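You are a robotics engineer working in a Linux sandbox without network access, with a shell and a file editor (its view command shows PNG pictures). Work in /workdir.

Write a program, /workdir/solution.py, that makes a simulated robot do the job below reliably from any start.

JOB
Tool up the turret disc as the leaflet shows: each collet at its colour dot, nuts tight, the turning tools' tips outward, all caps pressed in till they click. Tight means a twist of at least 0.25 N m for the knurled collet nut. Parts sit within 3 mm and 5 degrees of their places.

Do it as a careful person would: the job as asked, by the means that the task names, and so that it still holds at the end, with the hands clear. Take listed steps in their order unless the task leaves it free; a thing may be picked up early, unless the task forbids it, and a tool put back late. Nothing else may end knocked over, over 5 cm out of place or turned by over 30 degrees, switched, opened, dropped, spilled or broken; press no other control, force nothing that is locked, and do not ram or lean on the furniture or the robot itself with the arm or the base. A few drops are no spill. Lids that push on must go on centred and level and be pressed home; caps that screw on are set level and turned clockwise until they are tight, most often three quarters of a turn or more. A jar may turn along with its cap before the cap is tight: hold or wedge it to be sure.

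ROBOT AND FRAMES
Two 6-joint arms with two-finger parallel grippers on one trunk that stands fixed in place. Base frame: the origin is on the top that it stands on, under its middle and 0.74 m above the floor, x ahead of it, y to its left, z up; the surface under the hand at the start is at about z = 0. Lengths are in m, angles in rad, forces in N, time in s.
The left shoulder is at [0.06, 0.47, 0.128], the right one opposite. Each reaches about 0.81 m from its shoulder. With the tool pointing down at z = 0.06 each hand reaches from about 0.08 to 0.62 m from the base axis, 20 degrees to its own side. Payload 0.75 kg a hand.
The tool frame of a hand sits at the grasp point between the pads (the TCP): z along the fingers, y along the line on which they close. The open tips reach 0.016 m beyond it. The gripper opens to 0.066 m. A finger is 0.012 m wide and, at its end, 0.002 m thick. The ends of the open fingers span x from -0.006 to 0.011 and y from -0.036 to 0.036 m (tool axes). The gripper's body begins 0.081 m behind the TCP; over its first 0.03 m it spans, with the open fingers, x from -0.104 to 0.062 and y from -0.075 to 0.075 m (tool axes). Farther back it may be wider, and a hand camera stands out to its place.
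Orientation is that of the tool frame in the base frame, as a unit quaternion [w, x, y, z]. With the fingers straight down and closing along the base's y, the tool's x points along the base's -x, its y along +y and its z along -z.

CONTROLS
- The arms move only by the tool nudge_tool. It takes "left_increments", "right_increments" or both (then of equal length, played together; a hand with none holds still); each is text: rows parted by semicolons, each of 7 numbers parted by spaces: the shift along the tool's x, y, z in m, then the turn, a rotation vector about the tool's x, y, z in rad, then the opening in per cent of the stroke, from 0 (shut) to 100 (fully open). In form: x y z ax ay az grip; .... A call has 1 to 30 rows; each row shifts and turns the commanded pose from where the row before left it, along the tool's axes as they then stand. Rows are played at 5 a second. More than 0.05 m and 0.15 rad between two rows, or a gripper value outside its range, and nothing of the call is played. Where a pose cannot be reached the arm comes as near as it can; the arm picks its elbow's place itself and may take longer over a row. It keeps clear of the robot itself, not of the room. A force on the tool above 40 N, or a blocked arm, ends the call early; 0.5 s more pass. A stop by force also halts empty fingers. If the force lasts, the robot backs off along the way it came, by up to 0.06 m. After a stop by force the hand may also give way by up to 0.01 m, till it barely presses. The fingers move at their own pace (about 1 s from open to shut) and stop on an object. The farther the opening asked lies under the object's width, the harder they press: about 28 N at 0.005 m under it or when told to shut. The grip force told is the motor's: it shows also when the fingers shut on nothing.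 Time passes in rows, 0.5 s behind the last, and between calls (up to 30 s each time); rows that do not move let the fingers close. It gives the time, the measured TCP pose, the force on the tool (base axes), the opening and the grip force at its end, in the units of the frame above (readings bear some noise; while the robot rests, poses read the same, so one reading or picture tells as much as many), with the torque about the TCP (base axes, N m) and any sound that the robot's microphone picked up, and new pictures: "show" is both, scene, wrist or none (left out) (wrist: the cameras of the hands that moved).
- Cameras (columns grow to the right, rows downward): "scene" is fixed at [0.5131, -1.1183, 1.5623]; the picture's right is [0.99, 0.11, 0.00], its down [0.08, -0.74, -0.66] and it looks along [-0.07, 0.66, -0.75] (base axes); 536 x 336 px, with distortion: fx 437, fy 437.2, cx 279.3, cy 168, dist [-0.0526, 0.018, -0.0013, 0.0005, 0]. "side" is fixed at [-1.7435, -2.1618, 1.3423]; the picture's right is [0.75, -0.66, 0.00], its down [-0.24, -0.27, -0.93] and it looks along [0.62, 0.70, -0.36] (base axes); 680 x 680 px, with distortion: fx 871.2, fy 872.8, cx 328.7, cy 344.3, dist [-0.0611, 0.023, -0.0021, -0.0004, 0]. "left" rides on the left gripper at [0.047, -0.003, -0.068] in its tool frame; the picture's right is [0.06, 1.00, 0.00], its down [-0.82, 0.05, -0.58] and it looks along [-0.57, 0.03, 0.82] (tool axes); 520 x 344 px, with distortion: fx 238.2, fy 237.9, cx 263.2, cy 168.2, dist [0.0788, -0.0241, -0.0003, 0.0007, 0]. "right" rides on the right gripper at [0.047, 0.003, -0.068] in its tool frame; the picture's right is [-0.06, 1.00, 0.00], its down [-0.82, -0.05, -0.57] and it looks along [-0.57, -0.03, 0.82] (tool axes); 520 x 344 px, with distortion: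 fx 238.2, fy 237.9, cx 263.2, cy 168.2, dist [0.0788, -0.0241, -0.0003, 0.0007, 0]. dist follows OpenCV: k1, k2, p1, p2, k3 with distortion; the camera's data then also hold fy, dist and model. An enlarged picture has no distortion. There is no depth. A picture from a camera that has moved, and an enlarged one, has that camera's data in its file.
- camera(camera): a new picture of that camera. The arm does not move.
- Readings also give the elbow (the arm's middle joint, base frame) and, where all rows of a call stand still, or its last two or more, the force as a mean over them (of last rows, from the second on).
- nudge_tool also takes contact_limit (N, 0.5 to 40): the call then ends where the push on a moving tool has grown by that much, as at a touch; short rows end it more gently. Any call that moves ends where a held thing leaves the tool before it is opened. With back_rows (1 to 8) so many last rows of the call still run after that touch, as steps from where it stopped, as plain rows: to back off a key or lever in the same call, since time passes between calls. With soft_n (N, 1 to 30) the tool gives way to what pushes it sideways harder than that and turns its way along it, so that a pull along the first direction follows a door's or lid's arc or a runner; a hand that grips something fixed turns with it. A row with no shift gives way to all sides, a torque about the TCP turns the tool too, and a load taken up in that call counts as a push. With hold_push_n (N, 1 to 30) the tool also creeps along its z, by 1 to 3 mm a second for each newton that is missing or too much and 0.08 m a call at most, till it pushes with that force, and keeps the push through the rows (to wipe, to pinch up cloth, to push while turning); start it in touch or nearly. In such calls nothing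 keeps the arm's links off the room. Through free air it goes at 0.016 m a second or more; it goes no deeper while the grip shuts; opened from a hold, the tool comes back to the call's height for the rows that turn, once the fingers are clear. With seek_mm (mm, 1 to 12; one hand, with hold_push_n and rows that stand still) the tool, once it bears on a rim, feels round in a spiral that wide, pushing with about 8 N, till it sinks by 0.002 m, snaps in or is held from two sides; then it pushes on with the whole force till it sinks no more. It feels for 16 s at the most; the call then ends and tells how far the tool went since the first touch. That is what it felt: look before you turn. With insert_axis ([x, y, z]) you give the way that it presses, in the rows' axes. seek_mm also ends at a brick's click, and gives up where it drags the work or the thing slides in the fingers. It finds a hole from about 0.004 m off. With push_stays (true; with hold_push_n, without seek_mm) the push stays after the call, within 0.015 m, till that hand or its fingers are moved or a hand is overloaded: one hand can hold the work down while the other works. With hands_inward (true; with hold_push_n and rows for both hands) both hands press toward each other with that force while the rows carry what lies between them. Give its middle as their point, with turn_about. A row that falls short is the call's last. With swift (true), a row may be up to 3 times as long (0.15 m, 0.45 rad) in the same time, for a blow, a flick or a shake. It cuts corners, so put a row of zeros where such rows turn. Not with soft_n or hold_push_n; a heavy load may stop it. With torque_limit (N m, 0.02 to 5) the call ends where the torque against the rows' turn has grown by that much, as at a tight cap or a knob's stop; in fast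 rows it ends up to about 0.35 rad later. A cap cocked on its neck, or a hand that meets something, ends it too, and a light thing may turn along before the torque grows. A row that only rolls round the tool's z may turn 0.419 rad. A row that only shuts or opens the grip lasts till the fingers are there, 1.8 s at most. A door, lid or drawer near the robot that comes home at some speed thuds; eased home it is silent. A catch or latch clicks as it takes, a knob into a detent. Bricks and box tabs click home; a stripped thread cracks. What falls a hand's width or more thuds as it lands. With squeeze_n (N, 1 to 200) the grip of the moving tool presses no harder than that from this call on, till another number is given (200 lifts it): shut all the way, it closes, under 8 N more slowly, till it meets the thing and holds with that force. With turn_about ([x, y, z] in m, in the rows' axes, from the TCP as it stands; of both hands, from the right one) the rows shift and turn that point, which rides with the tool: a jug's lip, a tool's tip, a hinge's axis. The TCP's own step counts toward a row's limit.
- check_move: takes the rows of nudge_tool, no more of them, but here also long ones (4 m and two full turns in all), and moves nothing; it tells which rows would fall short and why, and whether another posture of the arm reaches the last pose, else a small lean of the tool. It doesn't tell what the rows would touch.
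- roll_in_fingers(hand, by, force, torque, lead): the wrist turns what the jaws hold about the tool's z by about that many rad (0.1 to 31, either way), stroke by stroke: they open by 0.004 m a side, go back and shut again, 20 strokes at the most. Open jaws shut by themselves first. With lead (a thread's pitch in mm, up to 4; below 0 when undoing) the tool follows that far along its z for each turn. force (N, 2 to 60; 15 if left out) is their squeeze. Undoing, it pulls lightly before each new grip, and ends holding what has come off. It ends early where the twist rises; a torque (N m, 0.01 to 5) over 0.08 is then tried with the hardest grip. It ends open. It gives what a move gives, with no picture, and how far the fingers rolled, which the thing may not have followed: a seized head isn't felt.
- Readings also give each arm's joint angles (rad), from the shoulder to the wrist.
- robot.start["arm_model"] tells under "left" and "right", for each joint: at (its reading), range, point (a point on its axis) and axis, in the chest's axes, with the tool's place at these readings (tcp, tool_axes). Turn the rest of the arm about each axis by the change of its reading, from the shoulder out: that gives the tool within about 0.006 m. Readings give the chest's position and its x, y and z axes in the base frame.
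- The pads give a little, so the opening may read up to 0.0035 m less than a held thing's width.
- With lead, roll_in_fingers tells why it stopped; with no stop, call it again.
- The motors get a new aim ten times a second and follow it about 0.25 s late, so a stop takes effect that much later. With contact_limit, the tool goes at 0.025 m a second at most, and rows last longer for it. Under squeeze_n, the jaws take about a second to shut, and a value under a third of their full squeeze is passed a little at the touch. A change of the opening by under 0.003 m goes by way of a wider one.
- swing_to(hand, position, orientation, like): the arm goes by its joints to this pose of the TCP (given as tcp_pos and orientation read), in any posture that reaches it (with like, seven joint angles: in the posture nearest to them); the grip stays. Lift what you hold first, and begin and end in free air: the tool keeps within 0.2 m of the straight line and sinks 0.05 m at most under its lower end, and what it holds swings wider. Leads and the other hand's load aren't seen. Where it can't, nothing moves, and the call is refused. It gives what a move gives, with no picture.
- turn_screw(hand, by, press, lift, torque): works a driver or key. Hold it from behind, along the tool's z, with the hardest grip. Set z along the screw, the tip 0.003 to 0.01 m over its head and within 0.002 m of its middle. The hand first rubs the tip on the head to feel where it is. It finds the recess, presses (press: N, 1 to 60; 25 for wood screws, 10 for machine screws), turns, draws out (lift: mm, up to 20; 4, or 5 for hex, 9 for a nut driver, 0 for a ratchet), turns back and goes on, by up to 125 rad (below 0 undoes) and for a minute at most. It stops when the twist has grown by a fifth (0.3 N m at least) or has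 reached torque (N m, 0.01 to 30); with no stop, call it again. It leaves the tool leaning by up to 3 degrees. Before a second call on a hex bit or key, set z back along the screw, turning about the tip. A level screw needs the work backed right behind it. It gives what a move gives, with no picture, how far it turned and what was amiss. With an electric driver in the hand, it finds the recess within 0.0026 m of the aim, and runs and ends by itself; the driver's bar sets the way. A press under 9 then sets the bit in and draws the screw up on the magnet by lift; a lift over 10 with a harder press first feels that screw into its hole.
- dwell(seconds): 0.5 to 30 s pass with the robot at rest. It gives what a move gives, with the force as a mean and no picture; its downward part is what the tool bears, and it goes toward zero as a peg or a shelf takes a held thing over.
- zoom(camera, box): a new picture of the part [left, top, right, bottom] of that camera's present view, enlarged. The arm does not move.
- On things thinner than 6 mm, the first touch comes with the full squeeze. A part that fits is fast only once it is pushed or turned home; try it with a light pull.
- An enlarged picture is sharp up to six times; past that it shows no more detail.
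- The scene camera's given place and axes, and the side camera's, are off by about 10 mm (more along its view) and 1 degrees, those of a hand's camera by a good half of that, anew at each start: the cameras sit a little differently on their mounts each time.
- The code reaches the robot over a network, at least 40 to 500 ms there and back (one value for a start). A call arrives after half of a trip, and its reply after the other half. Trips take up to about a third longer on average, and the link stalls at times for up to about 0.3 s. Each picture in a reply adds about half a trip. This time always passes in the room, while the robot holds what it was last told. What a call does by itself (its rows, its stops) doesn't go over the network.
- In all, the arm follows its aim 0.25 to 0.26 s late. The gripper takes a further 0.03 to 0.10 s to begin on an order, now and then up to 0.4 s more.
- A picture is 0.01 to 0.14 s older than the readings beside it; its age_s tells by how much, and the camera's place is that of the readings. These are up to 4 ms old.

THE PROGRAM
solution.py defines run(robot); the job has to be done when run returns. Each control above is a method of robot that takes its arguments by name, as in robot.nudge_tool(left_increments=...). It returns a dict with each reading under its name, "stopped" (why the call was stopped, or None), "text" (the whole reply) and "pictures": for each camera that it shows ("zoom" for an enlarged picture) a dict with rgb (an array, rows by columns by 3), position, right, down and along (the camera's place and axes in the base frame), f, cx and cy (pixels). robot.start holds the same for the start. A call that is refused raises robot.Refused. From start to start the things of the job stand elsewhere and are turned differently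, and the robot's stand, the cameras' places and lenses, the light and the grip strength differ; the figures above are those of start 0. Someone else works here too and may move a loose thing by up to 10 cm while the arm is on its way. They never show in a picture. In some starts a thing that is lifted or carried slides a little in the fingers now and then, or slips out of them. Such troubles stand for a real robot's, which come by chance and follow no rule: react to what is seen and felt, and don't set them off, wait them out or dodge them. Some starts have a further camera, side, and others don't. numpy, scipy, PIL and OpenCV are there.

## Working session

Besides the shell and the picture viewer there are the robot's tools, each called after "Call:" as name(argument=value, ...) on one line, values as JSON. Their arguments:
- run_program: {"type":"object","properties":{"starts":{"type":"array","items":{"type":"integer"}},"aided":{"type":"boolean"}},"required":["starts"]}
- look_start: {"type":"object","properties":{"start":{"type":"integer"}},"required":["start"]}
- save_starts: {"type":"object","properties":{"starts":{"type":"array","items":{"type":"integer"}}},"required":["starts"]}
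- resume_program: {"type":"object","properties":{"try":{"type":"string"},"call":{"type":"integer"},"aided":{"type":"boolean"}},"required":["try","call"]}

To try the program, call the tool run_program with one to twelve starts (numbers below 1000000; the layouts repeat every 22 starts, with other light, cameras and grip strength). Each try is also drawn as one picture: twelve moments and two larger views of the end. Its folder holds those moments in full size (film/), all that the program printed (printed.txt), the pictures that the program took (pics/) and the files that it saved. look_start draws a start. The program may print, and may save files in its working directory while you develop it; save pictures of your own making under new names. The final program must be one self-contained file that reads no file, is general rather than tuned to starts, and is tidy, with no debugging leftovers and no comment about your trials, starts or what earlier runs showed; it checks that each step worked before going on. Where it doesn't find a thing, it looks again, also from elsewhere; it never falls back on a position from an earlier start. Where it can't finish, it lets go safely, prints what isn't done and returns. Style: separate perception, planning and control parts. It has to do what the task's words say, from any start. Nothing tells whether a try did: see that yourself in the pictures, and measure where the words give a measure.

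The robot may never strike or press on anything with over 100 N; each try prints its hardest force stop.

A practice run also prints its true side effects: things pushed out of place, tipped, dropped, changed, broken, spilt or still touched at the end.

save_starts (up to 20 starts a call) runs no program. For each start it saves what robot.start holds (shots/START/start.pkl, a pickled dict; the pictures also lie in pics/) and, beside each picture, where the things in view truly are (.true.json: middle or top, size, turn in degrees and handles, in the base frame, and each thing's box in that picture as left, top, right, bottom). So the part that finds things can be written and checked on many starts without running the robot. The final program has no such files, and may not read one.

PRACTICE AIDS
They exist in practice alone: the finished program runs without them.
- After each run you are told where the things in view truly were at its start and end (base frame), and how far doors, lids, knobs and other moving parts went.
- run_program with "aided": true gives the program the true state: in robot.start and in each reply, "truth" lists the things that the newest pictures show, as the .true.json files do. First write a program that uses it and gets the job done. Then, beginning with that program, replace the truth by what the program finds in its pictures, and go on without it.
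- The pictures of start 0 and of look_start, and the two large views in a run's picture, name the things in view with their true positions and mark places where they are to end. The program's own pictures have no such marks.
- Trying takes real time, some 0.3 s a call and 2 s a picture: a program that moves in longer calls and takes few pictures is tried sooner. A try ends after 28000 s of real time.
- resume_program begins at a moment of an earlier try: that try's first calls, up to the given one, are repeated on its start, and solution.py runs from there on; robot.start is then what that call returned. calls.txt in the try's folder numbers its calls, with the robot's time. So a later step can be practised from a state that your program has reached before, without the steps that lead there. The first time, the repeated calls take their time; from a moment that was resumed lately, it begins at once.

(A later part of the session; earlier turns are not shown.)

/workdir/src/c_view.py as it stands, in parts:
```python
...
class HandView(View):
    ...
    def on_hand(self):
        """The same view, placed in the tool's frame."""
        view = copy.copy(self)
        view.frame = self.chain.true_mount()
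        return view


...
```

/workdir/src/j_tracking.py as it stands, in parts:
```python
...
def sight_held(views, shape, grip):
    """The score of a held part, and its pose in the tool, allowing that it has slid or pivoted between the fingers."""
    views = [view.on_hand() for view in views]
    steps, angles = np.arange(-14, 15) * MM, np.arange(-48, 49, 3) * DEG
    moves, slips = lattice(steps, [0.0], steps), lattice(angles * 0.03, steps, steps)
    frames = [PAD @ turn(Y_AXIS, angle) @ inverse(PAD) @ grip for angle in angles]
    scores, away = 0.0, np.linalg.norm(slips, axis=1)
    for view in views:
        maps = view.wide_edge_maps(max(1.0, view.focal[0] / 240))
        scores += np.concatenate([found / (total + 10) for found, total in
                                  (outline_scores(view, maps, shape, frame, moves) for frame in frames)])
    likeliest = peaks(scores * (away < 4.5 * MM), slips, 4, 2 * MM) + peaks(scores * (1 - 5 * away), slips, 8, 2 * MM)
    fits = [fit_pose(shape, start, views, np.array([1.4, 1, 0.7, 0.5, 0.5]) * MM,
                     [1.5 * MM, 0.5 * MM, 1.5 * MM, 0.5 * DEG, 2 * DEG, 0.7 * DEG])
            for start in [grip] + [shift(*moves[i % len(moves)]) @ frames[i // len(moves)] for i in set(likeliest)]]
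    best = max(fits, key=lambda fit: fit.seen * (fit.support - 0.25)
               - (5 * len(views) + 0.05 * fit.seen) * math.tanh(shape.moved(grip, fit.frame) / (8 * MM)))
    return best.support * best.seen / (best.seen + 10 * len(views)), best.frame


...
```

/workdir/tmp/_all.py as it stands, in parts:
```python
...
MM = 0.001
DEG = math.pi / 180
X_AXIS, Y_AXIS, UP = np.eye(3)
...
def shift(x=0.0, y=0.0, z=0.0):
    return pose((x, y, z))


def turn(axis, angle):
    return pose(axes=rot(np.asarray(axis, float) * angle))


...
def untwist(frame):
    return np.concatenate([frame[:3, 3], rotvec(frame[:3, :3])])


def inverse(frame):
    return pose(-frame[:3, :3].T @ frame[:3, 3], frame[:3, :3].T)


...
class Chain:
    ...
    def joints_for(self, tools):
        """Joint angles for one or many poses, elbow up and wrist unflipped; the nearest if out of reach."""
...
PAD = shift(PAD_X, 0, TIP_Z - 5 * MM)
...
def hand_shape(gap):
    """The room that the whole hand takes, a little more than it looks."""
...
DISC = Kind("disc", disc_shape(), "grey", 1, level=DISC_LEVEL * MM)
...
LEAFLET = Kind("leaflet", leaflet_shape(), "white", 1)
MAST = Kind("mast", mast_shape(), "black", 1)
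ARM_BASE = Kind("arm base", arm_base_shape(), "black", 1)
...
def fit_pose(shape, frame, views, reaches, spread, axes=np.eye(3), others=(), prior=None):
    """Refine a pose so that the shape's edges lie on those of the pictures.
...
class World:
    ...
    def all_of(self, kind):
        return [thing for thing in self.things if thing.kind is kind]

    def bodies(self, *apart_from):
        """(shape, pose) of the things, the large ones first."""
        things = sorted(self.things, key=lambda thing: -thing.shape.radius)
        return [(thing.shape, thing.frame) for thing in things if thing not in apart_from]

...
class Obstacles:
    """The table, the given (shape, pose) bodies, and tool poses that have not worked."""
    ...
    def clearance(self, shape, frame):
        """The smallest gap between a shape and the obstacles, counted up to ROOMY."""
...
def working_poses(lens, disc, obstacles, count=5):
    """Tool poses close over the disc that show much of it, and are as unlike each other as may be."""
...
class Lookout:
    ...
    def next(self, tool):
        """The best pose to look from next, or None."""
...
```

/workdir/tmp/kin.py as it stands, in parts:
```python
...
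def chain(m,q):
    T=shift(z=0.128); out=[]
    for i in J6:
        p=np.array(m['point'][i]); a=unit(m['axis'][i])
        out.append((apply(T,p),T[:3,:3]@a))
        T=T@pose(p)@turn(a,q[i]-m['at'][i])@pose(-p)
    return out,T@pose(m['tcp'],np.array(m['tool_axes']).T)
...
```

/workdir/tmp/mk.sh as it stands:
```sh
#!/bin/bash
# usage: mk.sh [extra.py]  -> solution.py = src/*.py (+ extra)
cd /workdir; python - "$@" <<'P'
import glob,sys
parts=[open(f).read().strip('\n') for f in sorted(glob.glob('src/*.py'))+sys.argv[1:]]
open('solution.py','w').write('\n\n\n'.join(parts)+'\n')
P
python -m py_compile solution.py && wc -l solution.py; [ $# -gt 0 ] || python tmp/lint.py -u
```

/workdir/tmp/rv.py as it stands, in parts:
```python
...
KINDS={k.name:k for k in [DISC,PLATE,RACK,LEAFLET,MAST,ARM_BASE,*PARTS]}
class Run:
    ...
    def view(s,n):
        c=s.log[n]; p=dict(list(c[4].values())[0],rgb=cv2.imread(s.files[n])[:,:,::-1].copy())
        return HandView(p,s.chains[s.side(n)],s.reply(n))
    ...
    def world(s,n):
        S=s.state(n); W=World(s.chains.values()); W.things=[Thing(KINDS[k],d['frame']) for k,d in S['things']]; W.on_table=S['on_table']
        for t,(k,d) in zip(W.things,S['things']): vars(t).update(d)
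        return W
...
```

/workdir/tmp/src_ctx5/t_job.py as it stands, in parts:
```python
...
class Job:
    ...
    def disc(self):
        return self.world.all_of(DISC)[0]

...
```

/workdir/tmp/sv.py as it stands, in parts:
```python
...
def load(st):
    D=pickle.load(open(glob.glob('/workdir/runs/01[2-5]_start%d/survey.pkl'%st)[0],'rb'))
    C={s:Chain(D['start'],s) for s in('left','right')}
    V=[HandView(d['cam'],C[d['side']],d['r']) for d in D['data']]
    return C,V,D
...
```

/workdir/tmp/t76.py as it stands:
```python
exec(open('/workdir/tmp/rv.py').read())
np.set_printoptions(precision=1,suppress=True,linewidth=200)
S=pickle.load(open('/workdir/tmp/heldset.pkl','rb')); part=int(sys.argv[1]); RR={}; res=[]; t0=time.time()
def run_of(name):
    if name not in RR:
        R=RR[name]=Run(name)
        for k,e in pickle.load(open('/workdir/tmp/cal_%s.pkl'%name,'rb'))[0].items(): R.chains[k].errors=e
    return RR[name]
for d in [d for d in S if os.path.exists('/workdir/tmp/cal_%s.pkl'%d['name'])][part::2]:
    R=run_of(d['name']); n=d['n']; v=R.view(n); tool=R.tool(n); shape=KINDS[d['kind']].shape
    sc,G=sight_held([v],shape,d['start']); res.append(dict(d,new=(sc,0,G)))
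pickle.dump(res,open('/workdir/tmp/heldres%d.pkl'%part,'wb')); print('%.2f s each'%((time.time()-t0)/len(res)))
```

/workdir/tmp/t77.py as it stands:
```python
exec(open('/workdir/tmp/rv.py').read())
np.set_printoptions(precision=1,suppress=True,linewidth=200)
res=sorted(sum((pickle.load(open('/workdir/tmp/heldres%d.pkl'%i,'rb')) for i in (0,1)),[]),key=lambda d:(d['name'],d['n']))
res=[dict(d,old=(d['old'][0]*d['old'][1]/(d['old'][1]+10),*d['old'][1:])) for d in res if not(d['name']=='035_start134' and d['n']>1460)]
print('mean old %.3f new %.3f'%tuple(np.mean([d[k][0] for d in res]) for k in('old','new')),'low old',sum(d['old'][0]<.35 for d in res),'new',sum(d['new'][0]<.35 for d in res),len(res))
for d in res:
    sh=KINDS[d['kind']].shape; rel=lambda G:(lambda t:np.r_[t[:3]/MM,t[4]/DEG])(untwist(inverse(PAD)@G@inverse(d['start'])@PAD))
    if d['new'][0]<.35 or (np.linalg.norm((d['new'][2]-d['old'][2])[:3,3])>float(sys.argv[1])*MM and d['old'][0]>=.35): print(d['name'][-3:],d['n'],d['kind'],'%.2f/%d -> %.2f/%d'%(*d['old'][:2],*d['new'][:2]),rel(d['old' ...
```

```bash
cd /workdir; cat > tmp/t88.py <<'E'
exec(open('/workdir/tmp/rv.py').read())
np.set_printoptions(precision=1,suppress=True,linewidth=200)
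for name in sys.argv[1:]:
    R=Run(name); n=sorted(R.D['states'])[1]; W=R.world(n); disc=W.all_of(DISC)[0]
    W.things=[t for t in W.things if t.kind in (MAST,ARM_BASE,DISC,LEAFLET)]
    full=R.world(n)
    for side,c in R.chains.items():
        k=next(k for k in sorted(R.files) if R.log[k][1]=='camera' and R.side(k)==side)
        t0=time.time(); P=working_poses(R.view(k),disc.frame,Obstacles(W.bodies()))
        print(name,side,len(P),'%.1fs'%(time.time()-t0),[round(Obstacles(full.bodies()).clearance(hand_shape(66),p)*1000) for p in P]); print(c.joints_for(P)/DEG if len(P) else '')
E
python tmp/t88.py 037_start139 037_start140 037_start144 037_start146 & (MIN=9 timeout 500 python tmp/t15.py 110 117 118 127 > tmp/plan_a.txt 2>&1); wait; cat tmp/plan_a.txt
```

```text
037_start139 left 5 0.1s [30, 30, 30, 30, 30]
[[ -32.7    1.7  107.4   -8.9   41.7 -163. ]
 [ -42.    37.6   48.1    7.5  100.9 -131.5]
 [ -48.9    7.5   95.3    4.3   86.3   25. ]
 [ -49.7   38.2   47.2   -7.8  101.   128.7]
 [ -40.2   -9.7  120.4    8.3   40.   164.4]]
037_start139 right 4 0.0s [30, 30, 30, 30]
[[  69.9   34.6   57.9  -13.8   60.5 -151.6]
 [  65.3   38.2   51.6  -18.2   66.  -141.3]
 [  59.3   39.9   48.6   22.4   71.1  130.3]
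 [  54.5   38.5   51.1   18.7   66.5  140.2]]
037_start140 left 5 0.1s [30, 30, 30, 30, 30]
[[ -57.5   27.8   65.     3.1   96.7 -162.1]
 [ -32.     3.4  105.5   -9.9   42.2 -161. ]
 [ -31.9   15.4   84.3   -7.2   73.1   45.1]
 [ -56.1   42.4   44.3   29.8   98.2   82.3]
 [ -61.9   -6.2  116.9   21.6   45.2  136.4]]
037_start140 right 4 0.0s [30, 30, 30, 30]
[[  69.3   35.3   56.9  -13.8   60.8 -151.5]
 [  64.7   39.    50.5  -18.2   66.4 -141.2]
 [  58.7   40.6   47.5   22.3   71.4  130.7]
 [  54.    39.1   50.1   18.5   66.7  140.6]]
037_start144 left 5 0.1s [30, 30, 30, 30, 30]
[[ -29.5   -7.   117.5  -21.2   45.1 -137.4]
 [ -35.    41.3   46.   -29.7   97.4  -82.4]
 [ -57.3   13.6   86.8    2.2   69.8  -12.6]
 [ -56.2  -10.9  121.6   25.8   48.7  125.4]
 [ -33.6   27.1   66.1   -3.2   96.3  161.6]]
037_start144 right 4 0.0s [30, 30, 30, 30]
[[  69.5   35.2   56.9  -13.9   61.  -151.4]
 [  64.9   38.8   50.5  -18.3   66.5 -141.1]
 [  58.9   40.4   47.7   22.2   71.4  130.8]
 [  54.2   38.9   50.4   18.5   66.7  140.7]]
037_start146 left 5 0.1s [30, 30, 30, 30, 30]
[[ -60.6   37.8   47.8    2.6  104.1 -165. ]
 [ -36.9   -2.6  112.6  -16.8   43.3 -147.1]
 [ -50.3   15.3   84.3   -0.9   90.3   -5. ]
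 [ -61.1   -3.6  113.8   27.4   51.3  120.2]
 [ -38.1   33.5   55.4   -3.9  100.4  156.7]]
037_start146 right 5 0.0s [30, 30, 30, 30, 30]
[[  67.8   24.9   74.1  -14.    53.8 -151.4]
 [  75.    40.7   47.2  -22.    71.4 -131.5]
 [  65.    40.2   43.5   -3.5   86.9   20.2]
 [  50.2   40.4   47.7   13.3   64.8  152.7]
 [  61.5   24.    75.6    8.4   51.4  163.2]]
110 [0.376 0.1  ] rack [ 0.427 -0.194] 0
  time 14 {'seat': 16, 'table': 4}
117 [0.369 0.15 ] rack [ 0.436 -0.176] -13
  time 13 {'seat': 15, 'table': 4}
118 [0.375 0.15 ] rack [ 0.405 -0.158] 33
  blue cap 6               d0.0 seat 11.7 l p50 h17 w32 c7.1 s0.326 | l p50 h17 w32 c2.7 s0.881 | -  2+0s
  green collet 7           d0.0 table 12.0 r p30 h16 w25 c0.8 s0.718 | r p30 h16 w25 c3.0 s0.960 | - up1.0 2+0s
  time 15 {'seat': 15, 'table': 3}
127 [0.369 0.147] rack [ 0.477 -0.13 ] 24
  collet holder 7          d0.0 table 9.1 l p-90 h66 w32 c0.2 s0.902 | l p-90 h66 w32 c3.0 s0.540 | - up1.0 0+0s
  time 15 {'seat': 15, 'table': 5}
```

```bash
cd /workdir; cat tmp/ed.py; cp src/j_tracking.py tmp/j_old.py; (python tmp/t76.py 0 & python tmp/t76.py 1; wait; python tmp/t77.py 4 | grep -v ^140 > tmp/held_a.txt); sed -i 's/\[1.5 \* MM, 0.5 \* MM, 1.5 \* MM, 0.5 \* DEG, 2 \* DEG, 0.7 \* DEG\]/[1.5 * MM, MM, 1.5 * MM, DEG, 2 * DEG, DEG]/' src/j_tracking.py; cat tmp/dev.py; tmp/mk.sh >/dev/null; (python tmp/t76.py 0 & python tmp/t76.py 1; wait; python tmp/t77.py 4 | grep -v ^140 > tmp/held_b.txt); cat tmp/held_a.txt; echo; cat tmp/held_b.txt
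```

```text
def sub(path,*pairs):
    path='/workdir/src/'+path.removesuffix('.py')+'.py' if '/' not in path else path
    s=open(path).read()
    for a,b in pairs:
        assert s.count(a)==1,(path,a,s.count(a))
        s=s.replace(a,b)
    open(path,'w').write(s)
0.30 s each
0.32 s each
import glob,os,sys,pickle,json,time
_src=''.join(open(f).read()+'\n\n' for f in sorted(glob.glob('/workdir/src/*.py')) if os.path.basename(f)<os.environ.get('UPTO','z'))
open('/workdir/tmp/_all.py','w').write(_src)
exec(compile(_src,'/workdir/tmp/_all.py','exec'))
np.set_printoptions(precision=3,suppress=True,linewidth=170)
def draw(view,items,scale=2,box=None):
    im=cv2.resize(view.rgb[:,:,::-1],None,fx=scale,fy=scale,interpolation=cv2.INTER_CUBIC)
    cols=[(0,0,255),(0,255,255),(255,0,255),(0,255,0)]
    for k,(shape,T) in enumerate(items):
        _,px,_,_=outline_in(view,shape,T)
        for u,v in (px+0.5)*scale-0.5: cv2.circle(im,(int(round(u)),int(round(v))),0 if scale<2 else 1,cols[k%4],-1)
    return im
def grid(ims,nc,path='/workdir/tmp/v.png'):
    h=max(i.shape[0] for i in ims); w=max(i.shape[1] for i in ims)
    ims=[np.pad(i,((0,h-i.shape[0]),(0,w-i.shape[1]),(0,0))) for i in ims]
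    while len(ims)%nc: ims.append(np.zeros_like(ims[0]))
    cv2.imwrite(path,np.vstack([np.hstack(ims[i:i+nc]) for i in range(0,len(ims),nc)]))
def loadpic(path):
    path=path.replace('.png','').replace('.json','')
    c=json.load(open(path+'.json')); c['rgb']=cv2.imread(path+'.png')[:,:,::-1].copy(); return c
from scipy.spatial import cKDTree
def refine_params(fn,par,obs,reaches,free=None,prior=None,names=None,others=None):
    """obs: list of dict(v,T); joint GN over shape parameters, each view's pose free"""
    par=np.array(par,float); free=list(range(len(par))) if free is None else free
    for reach in reaches:
        S=fn(par); Sd=[fn(par+1e-3*np.eye(len(par))[i]) for i in free]
        A=np.eye(len(free))*0.5; b=np.zeros(len(free)); keep=[]; res=[]
        for o in obs:
            v,T=o['v'],o['T']; P,N,F,w,w0=match_edges(v,S,T,reach*o.get('k',1),o.get('others',()))
            if len(P)<10: continue
            f=lambda T,P:((v.project(apply(T,P))-F)*N).sum(1)
            r=f(T,P); J=np.column_stack([(f(T@twist(e*1e-5),P)-r)/1e-5 for e in np.eye(6)])
            eye=inverse(T)[:3,3]; K=[]
            for s in Sd:
                Q=s.seen_from(eye)[0]; d,i=cKDTree(Q).query(P); K.append(np.where(d<1e-5,(f(T,Q[i])-r)/1e-3,0))
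            K=np.column_stack(K); ww=w/(1+(r/(0.3*reach*o.get('k',1)))**2)**2
            H=J.T@(J*ww[:,None])+np.diag(o.get('damp',[1e3]*3+[1e1]*3)); Hi=np.linalg.inv(H); C=J.T@(K*ww[:,None]); g=J.T@(ww*r)
            A+=K.T@(K*ww[:,None])-C.T@Hi@C; b+=K.T@(ww*r)-C.T@Hi@g; keep.append((o,Hi,C,g)); res.append(np.sqrt((ww*r*r).sum()/ww.sum()))
        dp=-np.linalg.solve(A,b); par[free]+=dp
        for o,Hi,C,g in keep: o['T']=o['T']@twist(-Hi@(g+C@dp))
    print(' '.join('%s=%.2f'%(n,p) for n,p in zip(names or range(len(par)),par)),'rms %.2f'%np.mean(res))
    return par

def fit_model(fn,par,W,obs,reaches,names,fixed=(),show=True,free_pose=range(6)):
    """shape parameters + one world pose, each view with a small correction of its own"""
    par=np.array(par,float); free=[i for i,n in enumerate(names) if n not in fixed]; fp=list(free_pose)
    for o in obs: o['c']=np.zeros(6)
    S=fn(*par)
    for rep in range(2):
        A=np.eye(3)*1e-2; b=np.zeros(3)
        for o in obs:
            v=o['v']; T=inverse(v.frame)@W; P,px,N,w=outline_in(v,S,T); z=apply(T,P)[:,2].mean()
            sh,sc=v.best_shift(px,N,w,(0.012 if rep==0 else 0.004)*v.focal[0]/z); M=v.frame[:3,:2]; A+=M@M.T; b+=M@(sh*z/v.focal)
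        W=shift(*np.linalg.solve(A,b))@W
    for reach in reaches:
        S=fn(*par); Sd=[fn(*(par+1e-3*np.eye(len(par))[i])) for i in free]; n=len(free)+len(fp)
        A=np.diag([30. if reach>4 else 0.5]*len(free)+list(np.array([1e4]*3+[1e3 if reach>4 else 1e2]*3)[fp])); b=np.zeros(n); keep=[]; res=[]
        for o in obs:
            v=o['v']; T=inverse(v.frame)@W@twist(o['c']); P,N,F,w,w0=match_edges(v,S,T,reach)
            if len(P)<10: continue
            f=lambda T,P:((v.project(apply(T,P))-F)*N).sum(1)
            r=f(T,P); J=np.column_stack([(f(T@twist(e*1e-5),P)-r)/1e-5 for e in np.eye(6)])
            eye=inverse(T)[:3,3]; K=[]
            for s in Sd:
                Q=s.seen_from(eye)[0]; d,i=cKDTree(Q).query(P); K.append(np.where(d<1e-5,(f(T,Q[i])-r)/1e-3,0))
            K=np.column_stack(K+[J[:,fp]]); ww=w/(1+(r/(0.4*reach))**2)**2
            L=np.diag(10/np.array([0.6*MM]*3+[0.1*DEG]*3)**2)
            H=J.T@(J*ww[:,None])+L; Hi=np.linalg.inv(H); C=J.T@(K*ww[:,None]); g=J.T@(ww*r)+L@o['c']
            A+=K.T@(K*ww[:,None])-C.T@Hi@C; b+=K.T@(ww*r)-C.T@Hi@g; keep.append((o,Hi,C,g)); res.append(np.sqrt((ww*r*r).sum()/ww.sum()))
        dp=-np.linalg.solve(A,b); par[free]+=dp[:len(free)]; t=np.zeros(6); t[fp]=dp[len(free):]; W=W@twist(t)
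        for o,Hi,C,g in keep: o['c']+=-Hi@(g+C@dp)
    print(fn.__name__,' '.join('%s=%.2f'%(n,p) for n,p in zip(names,par)),'| rms %.2f'%np.mean(res),'at',W[:3,3]*1000,'tilt %.1f'%(angle_between(W[:3,2],UP)/DEG),'yaw %.1f'%(heading(W)/DEG))
    S=fn(*par)
    return par,W,[draw(o['v'],[(S,inverse(o['v'].frame)@W@twist(o['c']))],1) for o in obs]
def scatter(x,y,c=None,title='',size=(400,300),xl=None,yl=None):
    x,y=np.asarray(x,float),np.asarray(y,float); im=np.full((size[1],size[0],3),255,np.uint8)
    xl=xl or(x.min(),x.max()); yl=yl or(y.min(),y.max())
    P=lambda a,b:(int(25+(a-xl[0])/(xl[1]-xl[0]+1e-9)*(size[0]-35)),int(size[1]-15-(b-yl[0])/(yl[1]-yl[0]+1e-9)*(size[1]-35)))
    for lim,ax in((xl,0),(yl,1)):
        st=10**np.floor(np.log10((lim[1]-lim[0])/2.5+1e-9)); st*=(5 if (lim[1]-lim[0])/st>16 else 2 if (lim[1]-lim[0])/st>8 else 1)
        for t in np.arange(np.ceil(lim[0]/st),lim[1]/st)*st:
            a,b=(P(t,yl[0]),P(t,yl[1])) if ax==0 else (P(xl[0],t),P(xl[1],t)); cv2.line(im,a,b,(120,120,120) if abs(t)<1e-9 else(225,225,225)); cv2.putText(im,'%g'%round(t,4),(a[0]-8,a[1]+12) if ax==0 else(0,a[1]+4),0,.35,(0,0,0))
    cols=[(200,0,0),(0,0,220),(0,150,0),(0,150,220),(180,0,180),(150,150,0),(0,0,0)]
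    for i in range(len(x)): cv2.circle(im,P(x[i],y[i]),2,cols[0 if c is None else int(c[i])%7],-1)
    cv2.putText(im,title,(30,12),0,.45,(0,0,0)); return im
def plot(panels,path='/workdir/tmp/v.png',w=1200,h=170):
    ims=[]
    for name,*series in panels:
        im=np.full((h,w,3),255,np.uint8); S=[np.asarray(s,float) for s in series]; S=[s if s.ndim==2 else np.c_[np.arange(len(s)),s] for s in S]; A=np.vstack(S); lo,hi=np.nanmin(A,0),np.nanmax(A,0)
        f=lambda s:np.c_[50+(s[:,0]-lo[0])/(hi[0]-lo[0]+1e-9)*(w-60),h-8-(s[:,1]-lo[1])/(hi[1]-lo[1]+1e-9)*(h-20)].astype(np.int32)
        for y in np.linspace(lo[1],hi[1],5): v=f(np.array([[lo[0],y]]))[0,1]; cv2.line(im,(50,v),(w,v),(220,)*3); cv2.putText(im,'%.3g'%y,(0,v+4),0,.4,(0,0,0))
        for s,c,o in zip(S,[(0,0,220),(0,150,0),(220,0,0),(0,0,0),(200,0,200),(0,160,200)],series):
            if np.ndim(o)==1: cv2.polylines(im,[f(s)],False,c)
            for p in f(s): cv2.circle(im,tuple(map(int,p)),2 if len(s)<400 else 1,c,-1)
        cv2.putText(im,name+'  x %.3g..%.3g'%(lo[0],hi[0]),(60,12),0,.45,(0,0,0)); ims.append(im)
    cv2.imwrite(path,np.vstack(ims))
0.29 s each
0.29 s each
mean old 0.536 new 0.549 low old 45 new 33 299
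134 681 spot drill 0.22/4 -> 0.10/0 [ 0.2 -0.   2.  -0.1] [-0.   0.1  0.   0. ] foot [-0.1  0.1 -1.9]
134 837 reamer 0.46/38 -> 0.60/0 [ 0.  -0.6 -0.  -0. ] [-0.1  0.1 -1.9  9.1] foot [ 5.1 -0.6  7.8]
134 839 reamer 0.44/44 -> 0.60/0 [ 0.5 -0.4 -0.3  0.7] [-1.2 -0.2  0.5  8.5] foot [ 2.8 -0.9  9.2]
134 856 reamer 0.44/43 -> 0.67/0 [-1.5 -0.2 -0.  -0.1] [-2.6 -0.4  3.4  7.2] foot [ 3.  -1.2 11.1]
134 874 reamer 0.66/36 -> 0.66/0 [ 0.  -0.4 -0.  -0. ] [-4.3  0.   2.   2.7] foot [-2.7  0.1  4.7]
134 876 reamer 0.57/40 -> 0.66/0 [ 0.3 -0.3 -2.7  0.3] [-3.2 -0.   1.3  2.4] foot [-2.2  0.2  6.1]
136 657 twist drill 0.24/6 -> 0.15/0 [ 1.5 -0.  -0.2  0.1] [ 0.2  0.4  0.  -0.2] foot [-1.5  0.2  0.1]
139 671 spot drill 0.38/10 -> 0.44/0 [-0.2  0.4 -2.   0.2] [-0.8  0.2  1.9  8.5] foot [ 6.  -0.2  7.5]
139 699 spot drill 0.41/11 -> 0.48/0 [-0.7  0.3  1.7  0.6] [-0.2  0.1  5.1 14.6] foot [11.4 -0.3  8.8]
139 763 twist drill 0.46/30 -> 0.35/0 [ 1.4  0.1 -0.1  1.2] [ 1.2 -0.3 -0.8  1.4] foot [-0.1 -0.6 -0.6]
139 817 twist drill 0.61/31 -> 0.45/0 [-1.9  0.1  1.5  3.8] [-0.5 -0.  -2.6  4.5] foot [ 1.8  0.3 -3.6]
139 869 reamer 0.36/35 -> 0.35/0 [ 0.1  0.1 -2.1  0.2] [ 0.2 -0.6 -2.  -0.4] foot [-0.3 -0.7  0.1]
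139 1350 threading tool 0.42/168 -> 0.30/0 [0.1 0.4 0.7 1.5] [ 0.1 -0.2 -0.3  1.5] foot [-0.  -1.5 -0.9]
142 634 spot drill 0.27/7 -> 0.17/0 [ 0.5  1.5  0.4 -0.4] [ 0.  -0.   0.1 -0. ] foot [-0.2 -1.5 -0.1]
142 667 spot drill 0.54/37 -> 0.30/0 [ 0.   0.8 -0.   0. ] [ 0.1  0.1  0.  -0.3] foot [-0.1 -0.4 -0.1]
142 671 spot drill 0.44/29 -> 0.13/0 [-0.2  0.6 -1.9 -0.4] [0.1 0.1 0.1 0.3] foot [ 0.9 -0.6  2.3]
142 685 spot drill 0.50/33 -> 0.19/0 [1.4 0.8 0.  0.1] [-0.4  0.  -0.1 -0.7] foot [-2.5 -0.7 -0.4]
142 718 spot drill 0.44/38 -> 0.27/0 [ 0.   2.   0.1 -0.8] [0.2 0.1 0.1 0.1] foot [ 0.9 -1.9  0.3]
142 735 spot drill 0.25/5 -> 0.25/0 [ 1.9  0.1  0.5 -0.4] [0.2 0.1 0.  0.9] foot [-0.6 -0.1  0. ]
142 752 spot drill 0.46/25 -> 0.28/0 [0.1 2.3 0.3 0.1] [-1.7  0.1 -1.   0.1] foot [-1.9 -2.  -1.2]
143 754 twist drill 0.49/17 -> 0.42/0 [ 0.5 -1.   0.4 -0.7] [-2.8 -0.3  8.8  6.4] foot [ 3.   1.  11.6]
143 788 reamer 0.20/41 -> 0.07/0 [ 0.  -0.4  8.8  0. ] [0.  0.1 0.1 0.1] foot [ 0.   0.9 -8.7]
144 318 collet holder 0.19/176 -> 0.28/0 [ 0.2  1.8  0.5 -0.4] [1.2 0.5 2.4 6.4] foot [ 5.9 -1.   1.8]
144 336 collet holder 0.27/176 -> 0.26/0 [-0.2  2.1  0.3 -0.7] [ -2.8   0.2   0.  -12.1] foot [-10.8  -1.9  -1.5]
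144 352 collet holder 0.28/176 -> 0.25/0 [-0.1  2.  -0.7 -0.3] [0.8 0.3 1.6 8.7] foot [ 7.5 -1.8  2.1]
144 367 collet holder 0.22/179 -> 0.22/0 [-0.4  2.1  0.6 -0.5] [-1.1  0.3  0.2 -3.6] foot [-2.8 -1.9 -0.6]
144 385 collet holder 0.23/178 -> 0.23/0 [-0.1  2.1  0.3 -0.1] [-1.3  0.1  0.9 -3.6] foot [-3.7 -1.8  0.4]
144 400 collet holder 0.34/179 -> 0.26/0 [-0.1  2.4 -0.8 -0.9] [1.3 0.3 1.4 9.5] foot [ 9.1 -2.5  2.2]
144 418 collet holder 0.21/185 -> 0.18/0 [ 0.1 -0.  -0.7 -0.1] [-0.2  0.4  0.1 -0.7] foot [-0.7  0.3  0.8]
144 436 collet holder 0.18/177 -> 0.27/0 [ 0.1  1.8  0.4 -0.1] [ 2.2  0.4  9.4 13.1] foot [11.4 -1.4  8.9]
144 453 collet holder 0.24/122 -> 0.22/0 [-0.   0.4 -0.  -0. ] [ 0.9  0.1 -2.1  5.6] foot [ 4.4 -0.3 -1.4]
144 455 collet holder 0.20/119 -> 0.27/0 [ 1.2  0.2 -1.6  0.6] [-0.2  0.4 10.5  5.9] foot [ 1.9  0.3 12.8]
144 468 collet holder 0.19/131 -> 0.19/0 [-0.5 -0.4  1.  -0.6] [-0.   0.2 -4.3  3. ] foot [ 2.5  0.6 -4.8]
144 481 collet holder 0.22/109 -> 0.25/0 [ 0.4 -0.3 -3.6 -0.5] [-2.6  0.2  9.  -2.7] foot [-4.4  0.6 12.1]
144 491 collet holder 0.24/127 -> 0.22/0 [-0.  -0.3 -0.  -0. ] [-1.8  0.2  1.3  0.4] foot [-1.6  0.5  1.3]
144 493 collet holder 0.19/151 -> 0.16/0 [ 0.  -0.2 -0.2 -0.2] [-0.5  0.1  0.3 -0.3] foot [-0.5  0.3  0.5]
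144 517 collet holder 0.09/173 -> 0.27/0 [-0.2  1.2 -0.  -0. ] [ 8.8  0.3 11.4 34.6] foot [27.5 -1.1  7.1]
144 528 collet holder 0.10/181 -> 0.23/0 [-0.5  0.1  0.7 -0. ] [ -3.1   0.    0.8 -39.6] foot [-22.3  -0.1  -8.8]
144 541 collet holder 0.12/192 -> 0.18/0 [-0.2 -0.2  0.6 -0.1] [  2.7  -0.   11.8 -35.2] foot [-15.9   0.    6.6]
144 551 collet holder 0.14/163 -> 0.33/0 [-0.6 -1.6 -4.  -1.4] [10.3  0.5 12.6 33.9] foot [29.6  1.8  9.9]
144 561 collet holder 0.26/121 -> 0.21/0 [-0.   1.3 -0.   0. ] [-0.2 -0.1  0.1 -0.2] foot [-0.3 -1.3  0.1]
144 564 collet holder 0.27/124 -> 0.31/0 [ 1.2  1.3 -0.7  0.3] [ 3.6 -0.1  6.2 15.9] foot [ 7.8 -1.6  2.6]

mean old 0.536 new 0.557 low old 45 new 31 299
134 681 spot drill 0.22/4 -> 0.22/0 [ 0.2 -0.   2.  -0.1] [-0.  -0.4 -0.1  0.1] foot [-0.1 -0.2 -2. ]
134 837 reamer 0.46/38 -> 0.58/0 [ 0.  -0.6 -0.  -0. ] [-0.2  0.  -1.6  9. ] foot [ 5.  -0.6  7.9]
134 839 reamer 0.44/44 -> 0.60/0 [ 0.5 -0.4 -0.3  0.7] [-1.3 -0.2  0.7  8.4] foot [ 2.7 -1.   9.3]
134 856 reamer 0.44/43 -> 0.68/0 [-1.5 -0.2 -0.  -0.1] [-2.7 -0.4  3.5  7.1] foot [ 2.9 -1.2 11.2]
134 874 reamer 0.66/36 -> 0.66/0 [ 0.  -0.4 -0.  -0. ] [-4.3  0.   2.1  2.7] foot [-2.7  0.1  4.7]
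134 876 reamer 0.57/40 -> 0.66/0 [ 0.3 -0.3 -2.7  0.3] [-3.2 -0.   1.3  2.4] foot [-2.2  0.2  6.1]
136 657 twist drill 0.24/6 -> 0.18/0 [ 1.5 -0.  -0.2  0.1] [ 0.2  0.6 -0.1 -0.1] foot [-1.4  0.3 -0. ]
139 699 spot drill 0.41/11 -> 0.51/0 [-0.7  0.3  1.7  0.6] [ 0.1 -0.3  2.  15.1] foot [12.1 -0.1  5.9]
139 1350 threading tool 0.42/168 -> 0.29/0 [0.1 0.4 0.7 1.5] [ 0.2 -0.1 -0.3  1.5] foot [-0.  -1.5 -1. ]
142 634 spot drill 0.27/7 -> 0.18/0 [ 0.5  1.5  0.4 -0.4] [ 0.1 -0.1  0.  -0.1] foot [-0.1 -1.6 -0.2]
142 651 spot drill 0.50/41 -> 0.35/0 [-0.2  1.  -1.9  7.3] [ 2.4  0.1 -4.1  8.8] foot [ 3.9 -0.3 -1.7]
142 667 spot drill 0.54/37 -> 0.30/0 [ 0.   0.8 -0.   0. ] [ 0.1  0.1  0.  -0.3] foot [-0.1 -0.4 -0.1]
142 671 spot drill 0.44/29 -> 0.14/0 [-0.2  0.6 -1.9 -0.4] [0.1 0.1 0.1 0.3] foot [ 0.9 -0.5  2.3]
142 685 spot drill 0.50/33 -> 0.21/0 [1.4 0.8 0.  0.1] [-0.5  0.3 -0.1 -0.7] foot [-2.6 -0.6 -0.5]
142 718 spot drill 0.44/38 -> 0.27/0 [ 0.   2.   0.1 -0.8] [0.2 0.1 0.  0.1] foot [ 1.  -2.   0.3]
142 735 spot drill 0.25/5 -> 0.23/0 [ 1.9  0.1  0.5 -0.4] [ 0.3  0.1 -0.1  0.9] foot [-0.5 -0.1 -0.1]
142 752 spot drill 0.46/25 -> 0.29/0 [0.1 2.3 0.3 0.1] [-1.7  0.1 -1.   0.1] foot [-1.9 -2.1 -1.3]
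143 431 turning holder 0.35/167 -> 0.41/0 [ 0.8  0.4 -1.9  0.8] [ 0.7 -0.2 -5.8 -1.1] foot [-2.  -1.  -3.4]
143 754 twist drill 0.49/17 -> 0.29/0 [ 0.5 -1.   0.4 -0.7] [ 0.2 -0.5  0.1 -0.1] foot [0.3 0.9 0. ]
143 788 reamer 0.20/41 -> 0.08/0 [ 0.  -0.4  8.8  0. ] [0.  0.2 0.  0.1] foot [ 0.1  1.  -8.8]
144 318 collet holder 0.19/176 -> 0.27/0 [ 0.2  1.8  0.5 -0.4] [1.2 0.5 2.4 6.4] foot [ 5.9 -0.9  1.8]
144 336 collet holder 0.27/176 -> 0.26/0 [-0.2  2.1  0.3 -0.7] [ -2.8   0.2   0.  -12.1] foot [-10.8  -2.   -1.5]
144 352 collet holder 0.28/176 -> 0.26/0 [-0.1  2.  -0.7 -0.3] [0.8 0.3 1.6 8.7] foot [ 7.5 -1.7  2.2]
144 367 collet holder 0.22/179 -> 0.27/0 [-0.4  2.1  0.6 -0.5] [0.9 0.4 2.4 9. ] foot [ 8.2 -1.8  1.7]
144 385 collet holder 0.23/178 -> 0.27/0 [-0.1  2.1  0.3 -0.1] [ 2.   0.6  1.5 12.7] foot [11.6 -0.9  1. ]
144 400 collet holder 0.34/179 -> 0.28/0 [-0.1  2.4 -0.8 -0.9] [1.3 0.2 1.3 9.6] foot [ 9.2 -2.8  2.2]
144 418 collet holder 0.21/185 -> 0.19/0 [ 0.1 -0.  -0.7 -0.1] [-0.1  0.6  0.  -0.6] foot [-0.6  0.6  0.7]
144 436 collet holder 0.18/177 -> 0.29/0 [ 0.1  1.8  0.4 -0.1] [ 2.2  0.7  9.4 13.1] foot [11.5 -0.6  8.9]
144 453 collet holder 0.24/122 -> 0.22/0 [-0.   0.4 -0.  -0. ] [ 0.9 -0.1 -2.   5.6] foot [ 4.4 -0.7 -1.2]
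144 455 collet holder 0.20/119 -> 0.28/0 [ 1.2  0.2 -1.6  0.6] [-0.2  0.5 10.5  5.9] foot [ 2.   0.6 12.9]
144 468 collet holder 0.19/131 -> 0.29/0 [-0.5 -0.4  1.  -0.6] [ 1.4  0.7 13.9 14.5] foot [11.   1.2 13.9]
144 481 collet holder 0.22/109 -> 0.23/0 [ 0.4 -0.3 -3.6 -0.5] [-2.7  0.2  8.9 -3. ] foot [-4.6  0.9 12. ]
144 491 collet holder 0.24/127 -> 0.24/0 [-0.  -0.3 -0.  -0. ] [-0.8  0.1  3.1  0.3] foot [-0.6  0.5  3.2]
144 493 collet holder 0.19/151 -> 0.18/0 [ 0.  -0.2 -0.2 -0.2] [-1.1 -0.1 -2.9 -0.1] foot [-1.1  0.1 -2.7]
144 517 collet holder 0.09/173 -> 0.27/0 [-0.2  1.2 -0.  -0. ] [ 8.8  0.4 11.4 34.6] foot [27.4 -1.1  7.1]
144 528 collet holder 0.10/181 -> 0.23/0 [-0.5  0.1  0.7 -0. ] [ -3.    0.    0.6 -39.6] foot [-22.2   0.   -8.9]
144 541 collet holder 0.12/192 -> 0.23/0 [-0.2 -0.2  0.6 -0.1] [-1.1 -0.5 -3.8 27.7] foot [13.8 -0.6 -9.2]
144 561 collet holder 0.26/121 -> 0.21/0 [-0.   1.3 -0.   0. ] [-0.2 -0.1  0.1 -0.2] foot [-0.3 -1.2  0.1]
144 564 collet holder 0.27/124 -> 0.31/0 [ 1.2  1.3 -0.7  0.3] [ 3.6 -0.2  6.2 15.9] foot [ 7.8 -1.6  2.6]
```

```bash
cd /workdir; cat tmp/t87.py; python tmp/t87.py 144:318 144:400; sed -n 1,200p runs/037_start144/dev.txt | grep -n -A22 "collet holder at station 4" | cut -c1-220 | head -50
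```

```text
exec(open('/workdir/tmp/rv.py').read())
res={(d['name'][-3:],d['n']):d for i in(0,1) for d in pickle.load(open('/workdir/tmp/heldres%d.pkl'%i,'rb'))}
ims=[]
for a in sys.argv[1:]:
    k,n=a.split(':'); n=int(n); d=res[k,n]; R=Run(d['name'])
    for s,e in pickle.load(open('/workdir/tmp/cal_%s.pkl'%d['name'],'rb'))[0].items(): R.chains[s].errors=e
    v=R.view(n); tool=R.tool(n); sh=KINDS[d['kind']].shape
    im=big(v,[(sh,tool@d['start']),(sh,tool@d['new'][2])],1.25)
    cs,_=cv2.findContours(v.blocked.astype(np.uint8),cv2.RETR_LIST,cv2.CHAIN_APPROX_SIMPLE); cv2.polylines(im,[(c*1.25).astype(np.int32) for c in cs],True,(255,128,0),1)
    cv2.putText(im,a+' %.2f'%d['new'][0],(4,16),0,.55,(0,0,255),2); ims.append(im)
h=max(i.shape[0] for i in ims); w=max(i.shape[1] for i in ims); ims=[np.pad(i,((0,h-i.shape[0]),(0,w-i.shape[1]),(0,0))) for i in ims]
while len(ims)%3: ims.append(ims[0]*0)
cv2.imwrite('/workdir/tmp/v.png',np.vstack([np.hstack(ims[i:i+3]) for i in range(0,len(ims),3)]))
39:[261] == the collet holder at station 4 t=392 real 461
40-[261] pick collet holder [592.3 485.1  38.9] up 1.0 l p-14 h39 w46 c0.1 o62
41-[263]  pre 0.64 [-0.   1.5 -0.9]
42-[270]  grabbed gap 45.9 [-0.4 -0.1  1.6 -0.1  0.2  0.1]
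43:[276] insert the collet holder at station 4 l p-14 h38 w46 c0.1 o62
44-[278]  held 0.56/195 [-0.9  1.2 -0.2] [-0.1  0.2 -0.4]
45-[280]  seat disc 0.81/34 [1.2 0.5 0.5]
46-[296]  lower True (0.3, 0) -2.1,0.3,49 1.0,0.1,52 3.5,0.1,51 0.0,0.3,42 1.0,0.3,40 0.2,0.1,36 0.9,0.2,35 1.5,0.2,35 -0.0,0.5,30 0.2,0.3,29 0.7,0.4,27 0.7,0.3,22 0.7,0.1,13 0.8,0.1,5 1.2,0.2,1 1.7,0.1,1(7N)
47-[303]  done 0.49 [1.5 0.3 0.9] tilt 0.2
48-[303] == the collet holder at station 2 t=432 real 507
49-[303] pick collet holder [221.8 436.5  37.3] up 1.0 l p0 h37 w46 c0.0 o62
50-[305]  pre 0.57 [ 0.3  1.1 -0.4]
51-[312]  grabbed gap 45.9 [ 1.  -0.1  0.6  0.3  0.5 -0.5]
52-[316] insert the collet holder at station 2 l p0 h36 w46 c0.1 o62
53-[318]  held 0.19/175 [0.2 1.8 0.5] [ 0.3 -0.4 -0.1]
54-[320]  seat disc 0.74/59 [ 1.5 -1.  -0.2]
55-[330]  lower False (0.3, 0) 1.3,0.1,50 1.4,1.6,48 1.3,1.0,45 -0.2,3.2,44 -0.9,0.0,38 -0.7,1.1,36 -0.8,1.5,35 0.2,0.3,33 0.7,1.3,33 1.6,1.7,32(10N)
56-[336]  held 0.27/175 [-0.3  2.1  0.3] [ 0.1 -0.7 -0.4]
57-[338]  seat disc 0.74/65 [ 1.6 -0.5 -0.1]
58-[347]  lower False (0.3, 0) 0.8,0.9,49 -0.4,0.4,46 0.0,1.4,42 -0.5,0.3,38 -0.1,0.8,34 -0.0,1.7,32(7N) 0.2,2.6,32(14N)
59-[352]  held 0.29/177 [-0.1  2.  -0.7] [ 0.3 -0.3 -0.2]
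60-[354]  seat disc 0.73/68 [ 1.5 -0.5 -0.2]
61-[362]  lower False (-1, 0) -1.7,1.4,52 -1.7,1.8,47 -1.7,1.8,43 -1.7,0.9,38 -0.6,0.9,34 -0.9,0.5,33(9N)
62-[367]  held 0.24/178 [-0.5  2.1  0.6] [ 0.2 -0.5 -0.5]
63-[369]  seat disc 0.74/69 [ 1.4 -0.9 -0.1]
64-[379]  lower False (1.5, 0) 1.4,1.6,52 1.4,1.5,47 1.3,0.8,43 1.5,1.6,39 1.1,0.8,35 1.4,0.9,34 1.4,1.2,32(7N) 1.8,3.0,32(14N)
65-[385]  held 0.24/181 [-0.1  2.1  0.2] [ 0.3 -0.1 -0.5]
```

View /workdir/tmp/v.png

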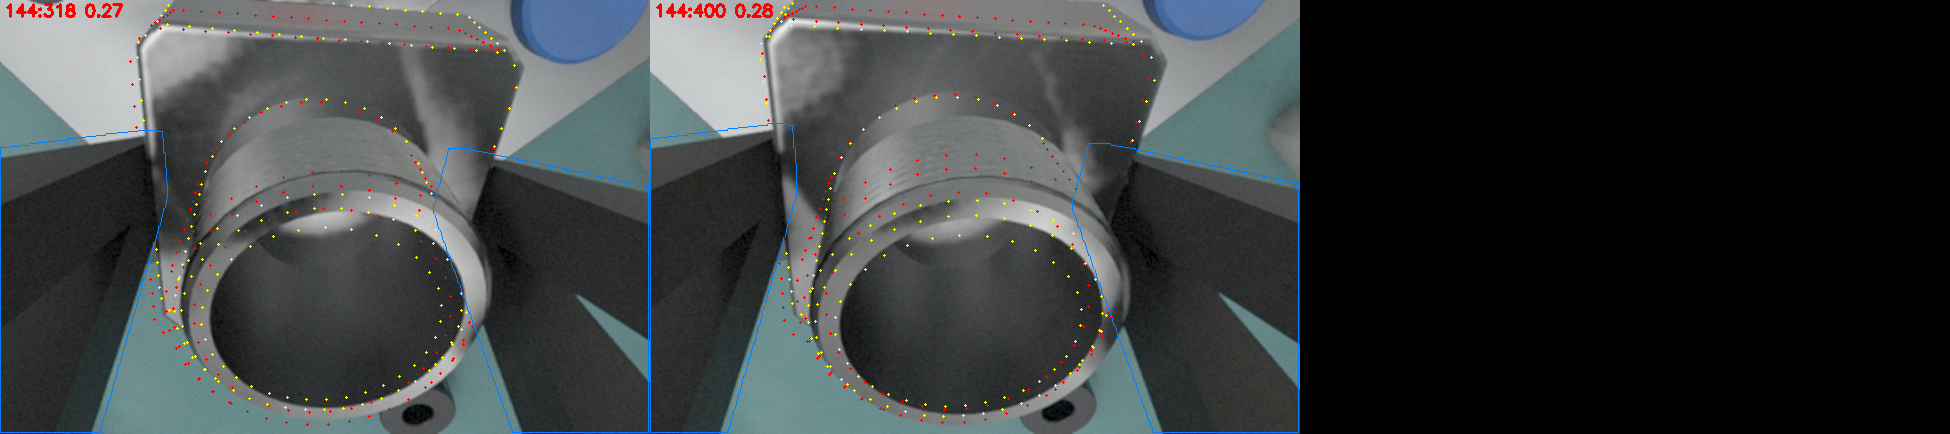

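```bash
cd /workdir; cat > tmp/t89.py <<'E'
exec(open('/workdir/tmp/rv.py').read())
np.set_printoptions(precision=1,suppress=True,linewidth=200)
res=sorted((d for i in(0,1) for d in pickle.load(open('/workdir/tmp/heldres%d.pkl'%i,'rb'))),key=lambda d:(d['name'],d['n']))
RR={}
for d in res:
    if 'holder' not in d['kind'] or (d['name'][-3:]=='144' and d['n']>420): continue
    if d['name'] not in RR:
        R=RR[d['name']]=Run(d['name'])
        for s,e in pickle.load(open('/workdir/tmp/cal_%s.pkl'%d['name'],'rb'))[0].items(): R.chains[s].errors=e
    R=RR[d['name']]; v=R.view(d['n']).on_hand(); sh=KINDS[d['kind']].shape
    fits=[fit_pose(sh,PAD@shift(0,y*MM,0)@turn(X_AXIS,a*DEG)@inverse(PAD)@d['start'],[v],np.array([2,1.4,1,.7,.5,.5])*MM,[2*MM,2*MM,2*MM,3*DEG,3*DEG,3*DEG]) for y in(-1.5,0,1.5) for a in(-3,0,3)]
    f=max(fits,key=lambda f:f.support)
    print(d['name'][-3:],d['n'],v.chain.side[0],d['kind'][:4],'gap %.1f'%(v.gap/MM),'%.2f -> %.2f'%(d['new'][0],f.support*f.seen/(f.seen+10)),(lambda t:np.r_[t[:3]/MM,t[3:]/DEG])(untwist(inverse(PAD)@f.frame@inverse(d['start'])@PAD)))
E
python tmp/t89.py | awk 'NR%2==0 || /^144/' | head -40
```

```text
134 325 l coll gap 45.9 0.51 -> 0.51 [ 0.  -0.5  0.5 -0.4  0.4  0.3]
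134 423 l turn gap 45.9 0.46 -> 0.32 [-1.   0.1  2.1 -0.5  0.2 -0.2]
134 494 l turn gap 31.8 0.47 -> 0.47 [-0.4 -0.4  1.1 -1.   0.2 -0.2]
136 303 l coll gap 45.8 0.52 -> 0.39 [-0.8 -0.3 -0.6  0.2 -0.7 -0.3]
136 355 l coll gap 45.8 0.47 -> 0.26 [-1.4 -0.2  0.9  3.1 -1.3  0.7]
136 428 l turn gap 31.6 0.52 -> 0.52 [-0.6 -0.1 -0.1 -0.3  0.1 -0.1]
137 299 l coll gap 45.8 0.50 -> 0.51 [ 1.   0.5 -0.2  0.1  0.2 -0.1]
137 333 l coll gap 45.8 0.51 -> 0.50 [ 0.6  0.3 -0.1  0.1  2.1 -0.1]
137 362 l coll gap 45.8 0.51 -> 0.50 [ 0.6  0.3  0.2  0.3 -0.1 -0.3]
137 392 l coll gap 45.8 0.50 -> 0.48 [ 0.9  0.3 -0.9  0.3 -1.5 -0.1]
137 450 l coll gap 45.8 0.50 -> 0.30 [-0.8  0.2 -1.   0.1 -2.8  0.4]
137 527 r coll gap 45.6 0.52 -> 0.52 [ 0.3  0.4 -0.4 -0.1 -0.  -0. ]
137 564 r coll gap 45.6 0.52 -> 0.52 [ 0.2  0.4 -0.1 -0.   1.4  0.2]
137 624 l coll gap 45.8 0.55 -> 0.55 [ 0.9  0.4 -0.6  0.1  0.  -0.4]
137 661 l coll gap 45.8 0.54 -> 0.32 [ 1.1  0.3 -1.4  0.1  1.5  0.2]
137 696 l coll gap 45.8 0.57 -> 0.36 [ 1.2  0.4 -1.5  0.1 -0.5 -0.2]
137 731 l coll gap 45.8 0.56 -> 0.30 [ 1.6  0.3 -1.1  0.2  0.4 -0.1]
137 765 l coll gap 45.8 0.55 -> 0.36 [ 1.4  0.4 -1.4  0.1 -0.3 -0.2]
137 839 l turn gap 45.8 0.50 -> 0.50 [ 0.1  0.4 -0.4 -0.3  0.3  0.1]
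137 859 l turn gap 45.8 0.50 -> 0.49 [-0.1  0.4  0.3 -0.2  0.   0.1]
137 916 r turn gap 31.7 0.48 -> 0.43 [-0.1  0.4 -1.1  0.2 -1.  -0.3]
138 348 l coll gap 45.7 0.60 -> 0.60 [ 0.1  0.3 -0.2  0.1  0.9 -0.2]
138 367 l coll gap 45.7 0.55 -> 0.54 [ 0.8  0.4 -0.7  0.1  2.4 -0.1]
138 401 l coll gap 45.7 0.60 -> 0.61 [-1.   0.3  1.2  1.1  0.1 -0.9]
138 507 l coll gap 31.0 0.63 -> 0.40 [ 0.7  0.4  0.5 -0.5 -0.3  2.8]
138 580 l turn gap 45.7 0.53 -> 0.53 [-0.6  0.3  1.8 -0.5  0.  -0.7]
139 299 l coll gap 45.7 0.57 -> 0.57 [ 0.1  0.5 -0.4 -0.6  0.7 -0.1]
139 335 l coll gap 45.7 0.58 -> 0.37 [ 0.7  0.9  1.5 -1.7  2.3  0.5]
139 409 l turn gap 31.9 0.73 -> 0.73 [-0.5  0.4  0.3  1.2 -0.1  0.3]
142 323 l coll gap 45.8 0.58 -> 0.34 [-1.2  0.3  1.1  2.  -1.   0.2]
142 397 l coll gap 45.8 0.56 -> 0.57 [-0.6  0.4 -0.5 -0.3  0.4  0.9]
142 477 l turn gap 31.7 0.54 -> 0.54 [ 0.6  0.2  0.2  0.9 -0.1  0.5]
143 295 l coll gap 45.6 0.45 -> 0.25 [-0.9 -0.6  0.5  1.7 -1.   0.2]
143 355 l coll gap 45.6 0.50 -> 0.47 [-1.1  0.   0.2  0.1 -0.1  0.5]
143 431 l turn gap 31.6 0.41 -> 0.32 [ 0.6  0.1 -3.3  0.8 -1.2  0.1]
143 486 l turn gap 31.6 0.56 -> 0.26 [ 0.1  0.3  1.5 -0.9 -0.1  0.2]
144 278 l coll gap 45.9 0.35 -> 0.27 [-0.4  0.7  0.4 -0.8 -0.6 -0.4]
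144 318 l coll gap 45.9 0.27 -> 0.37 [-0.2  1.3  1.   0.5  0.6 -0.5]
144 336 l coll gap 45.9 0.26 -> 0.31 [-0.5  1.1 -0.3  0.3 -1.1 -0.4]
144 352 l coll gap 45.9 0.26 -> 0.31 [-0.   0.8 -0.8  1.1 -0.  -0.5]
```

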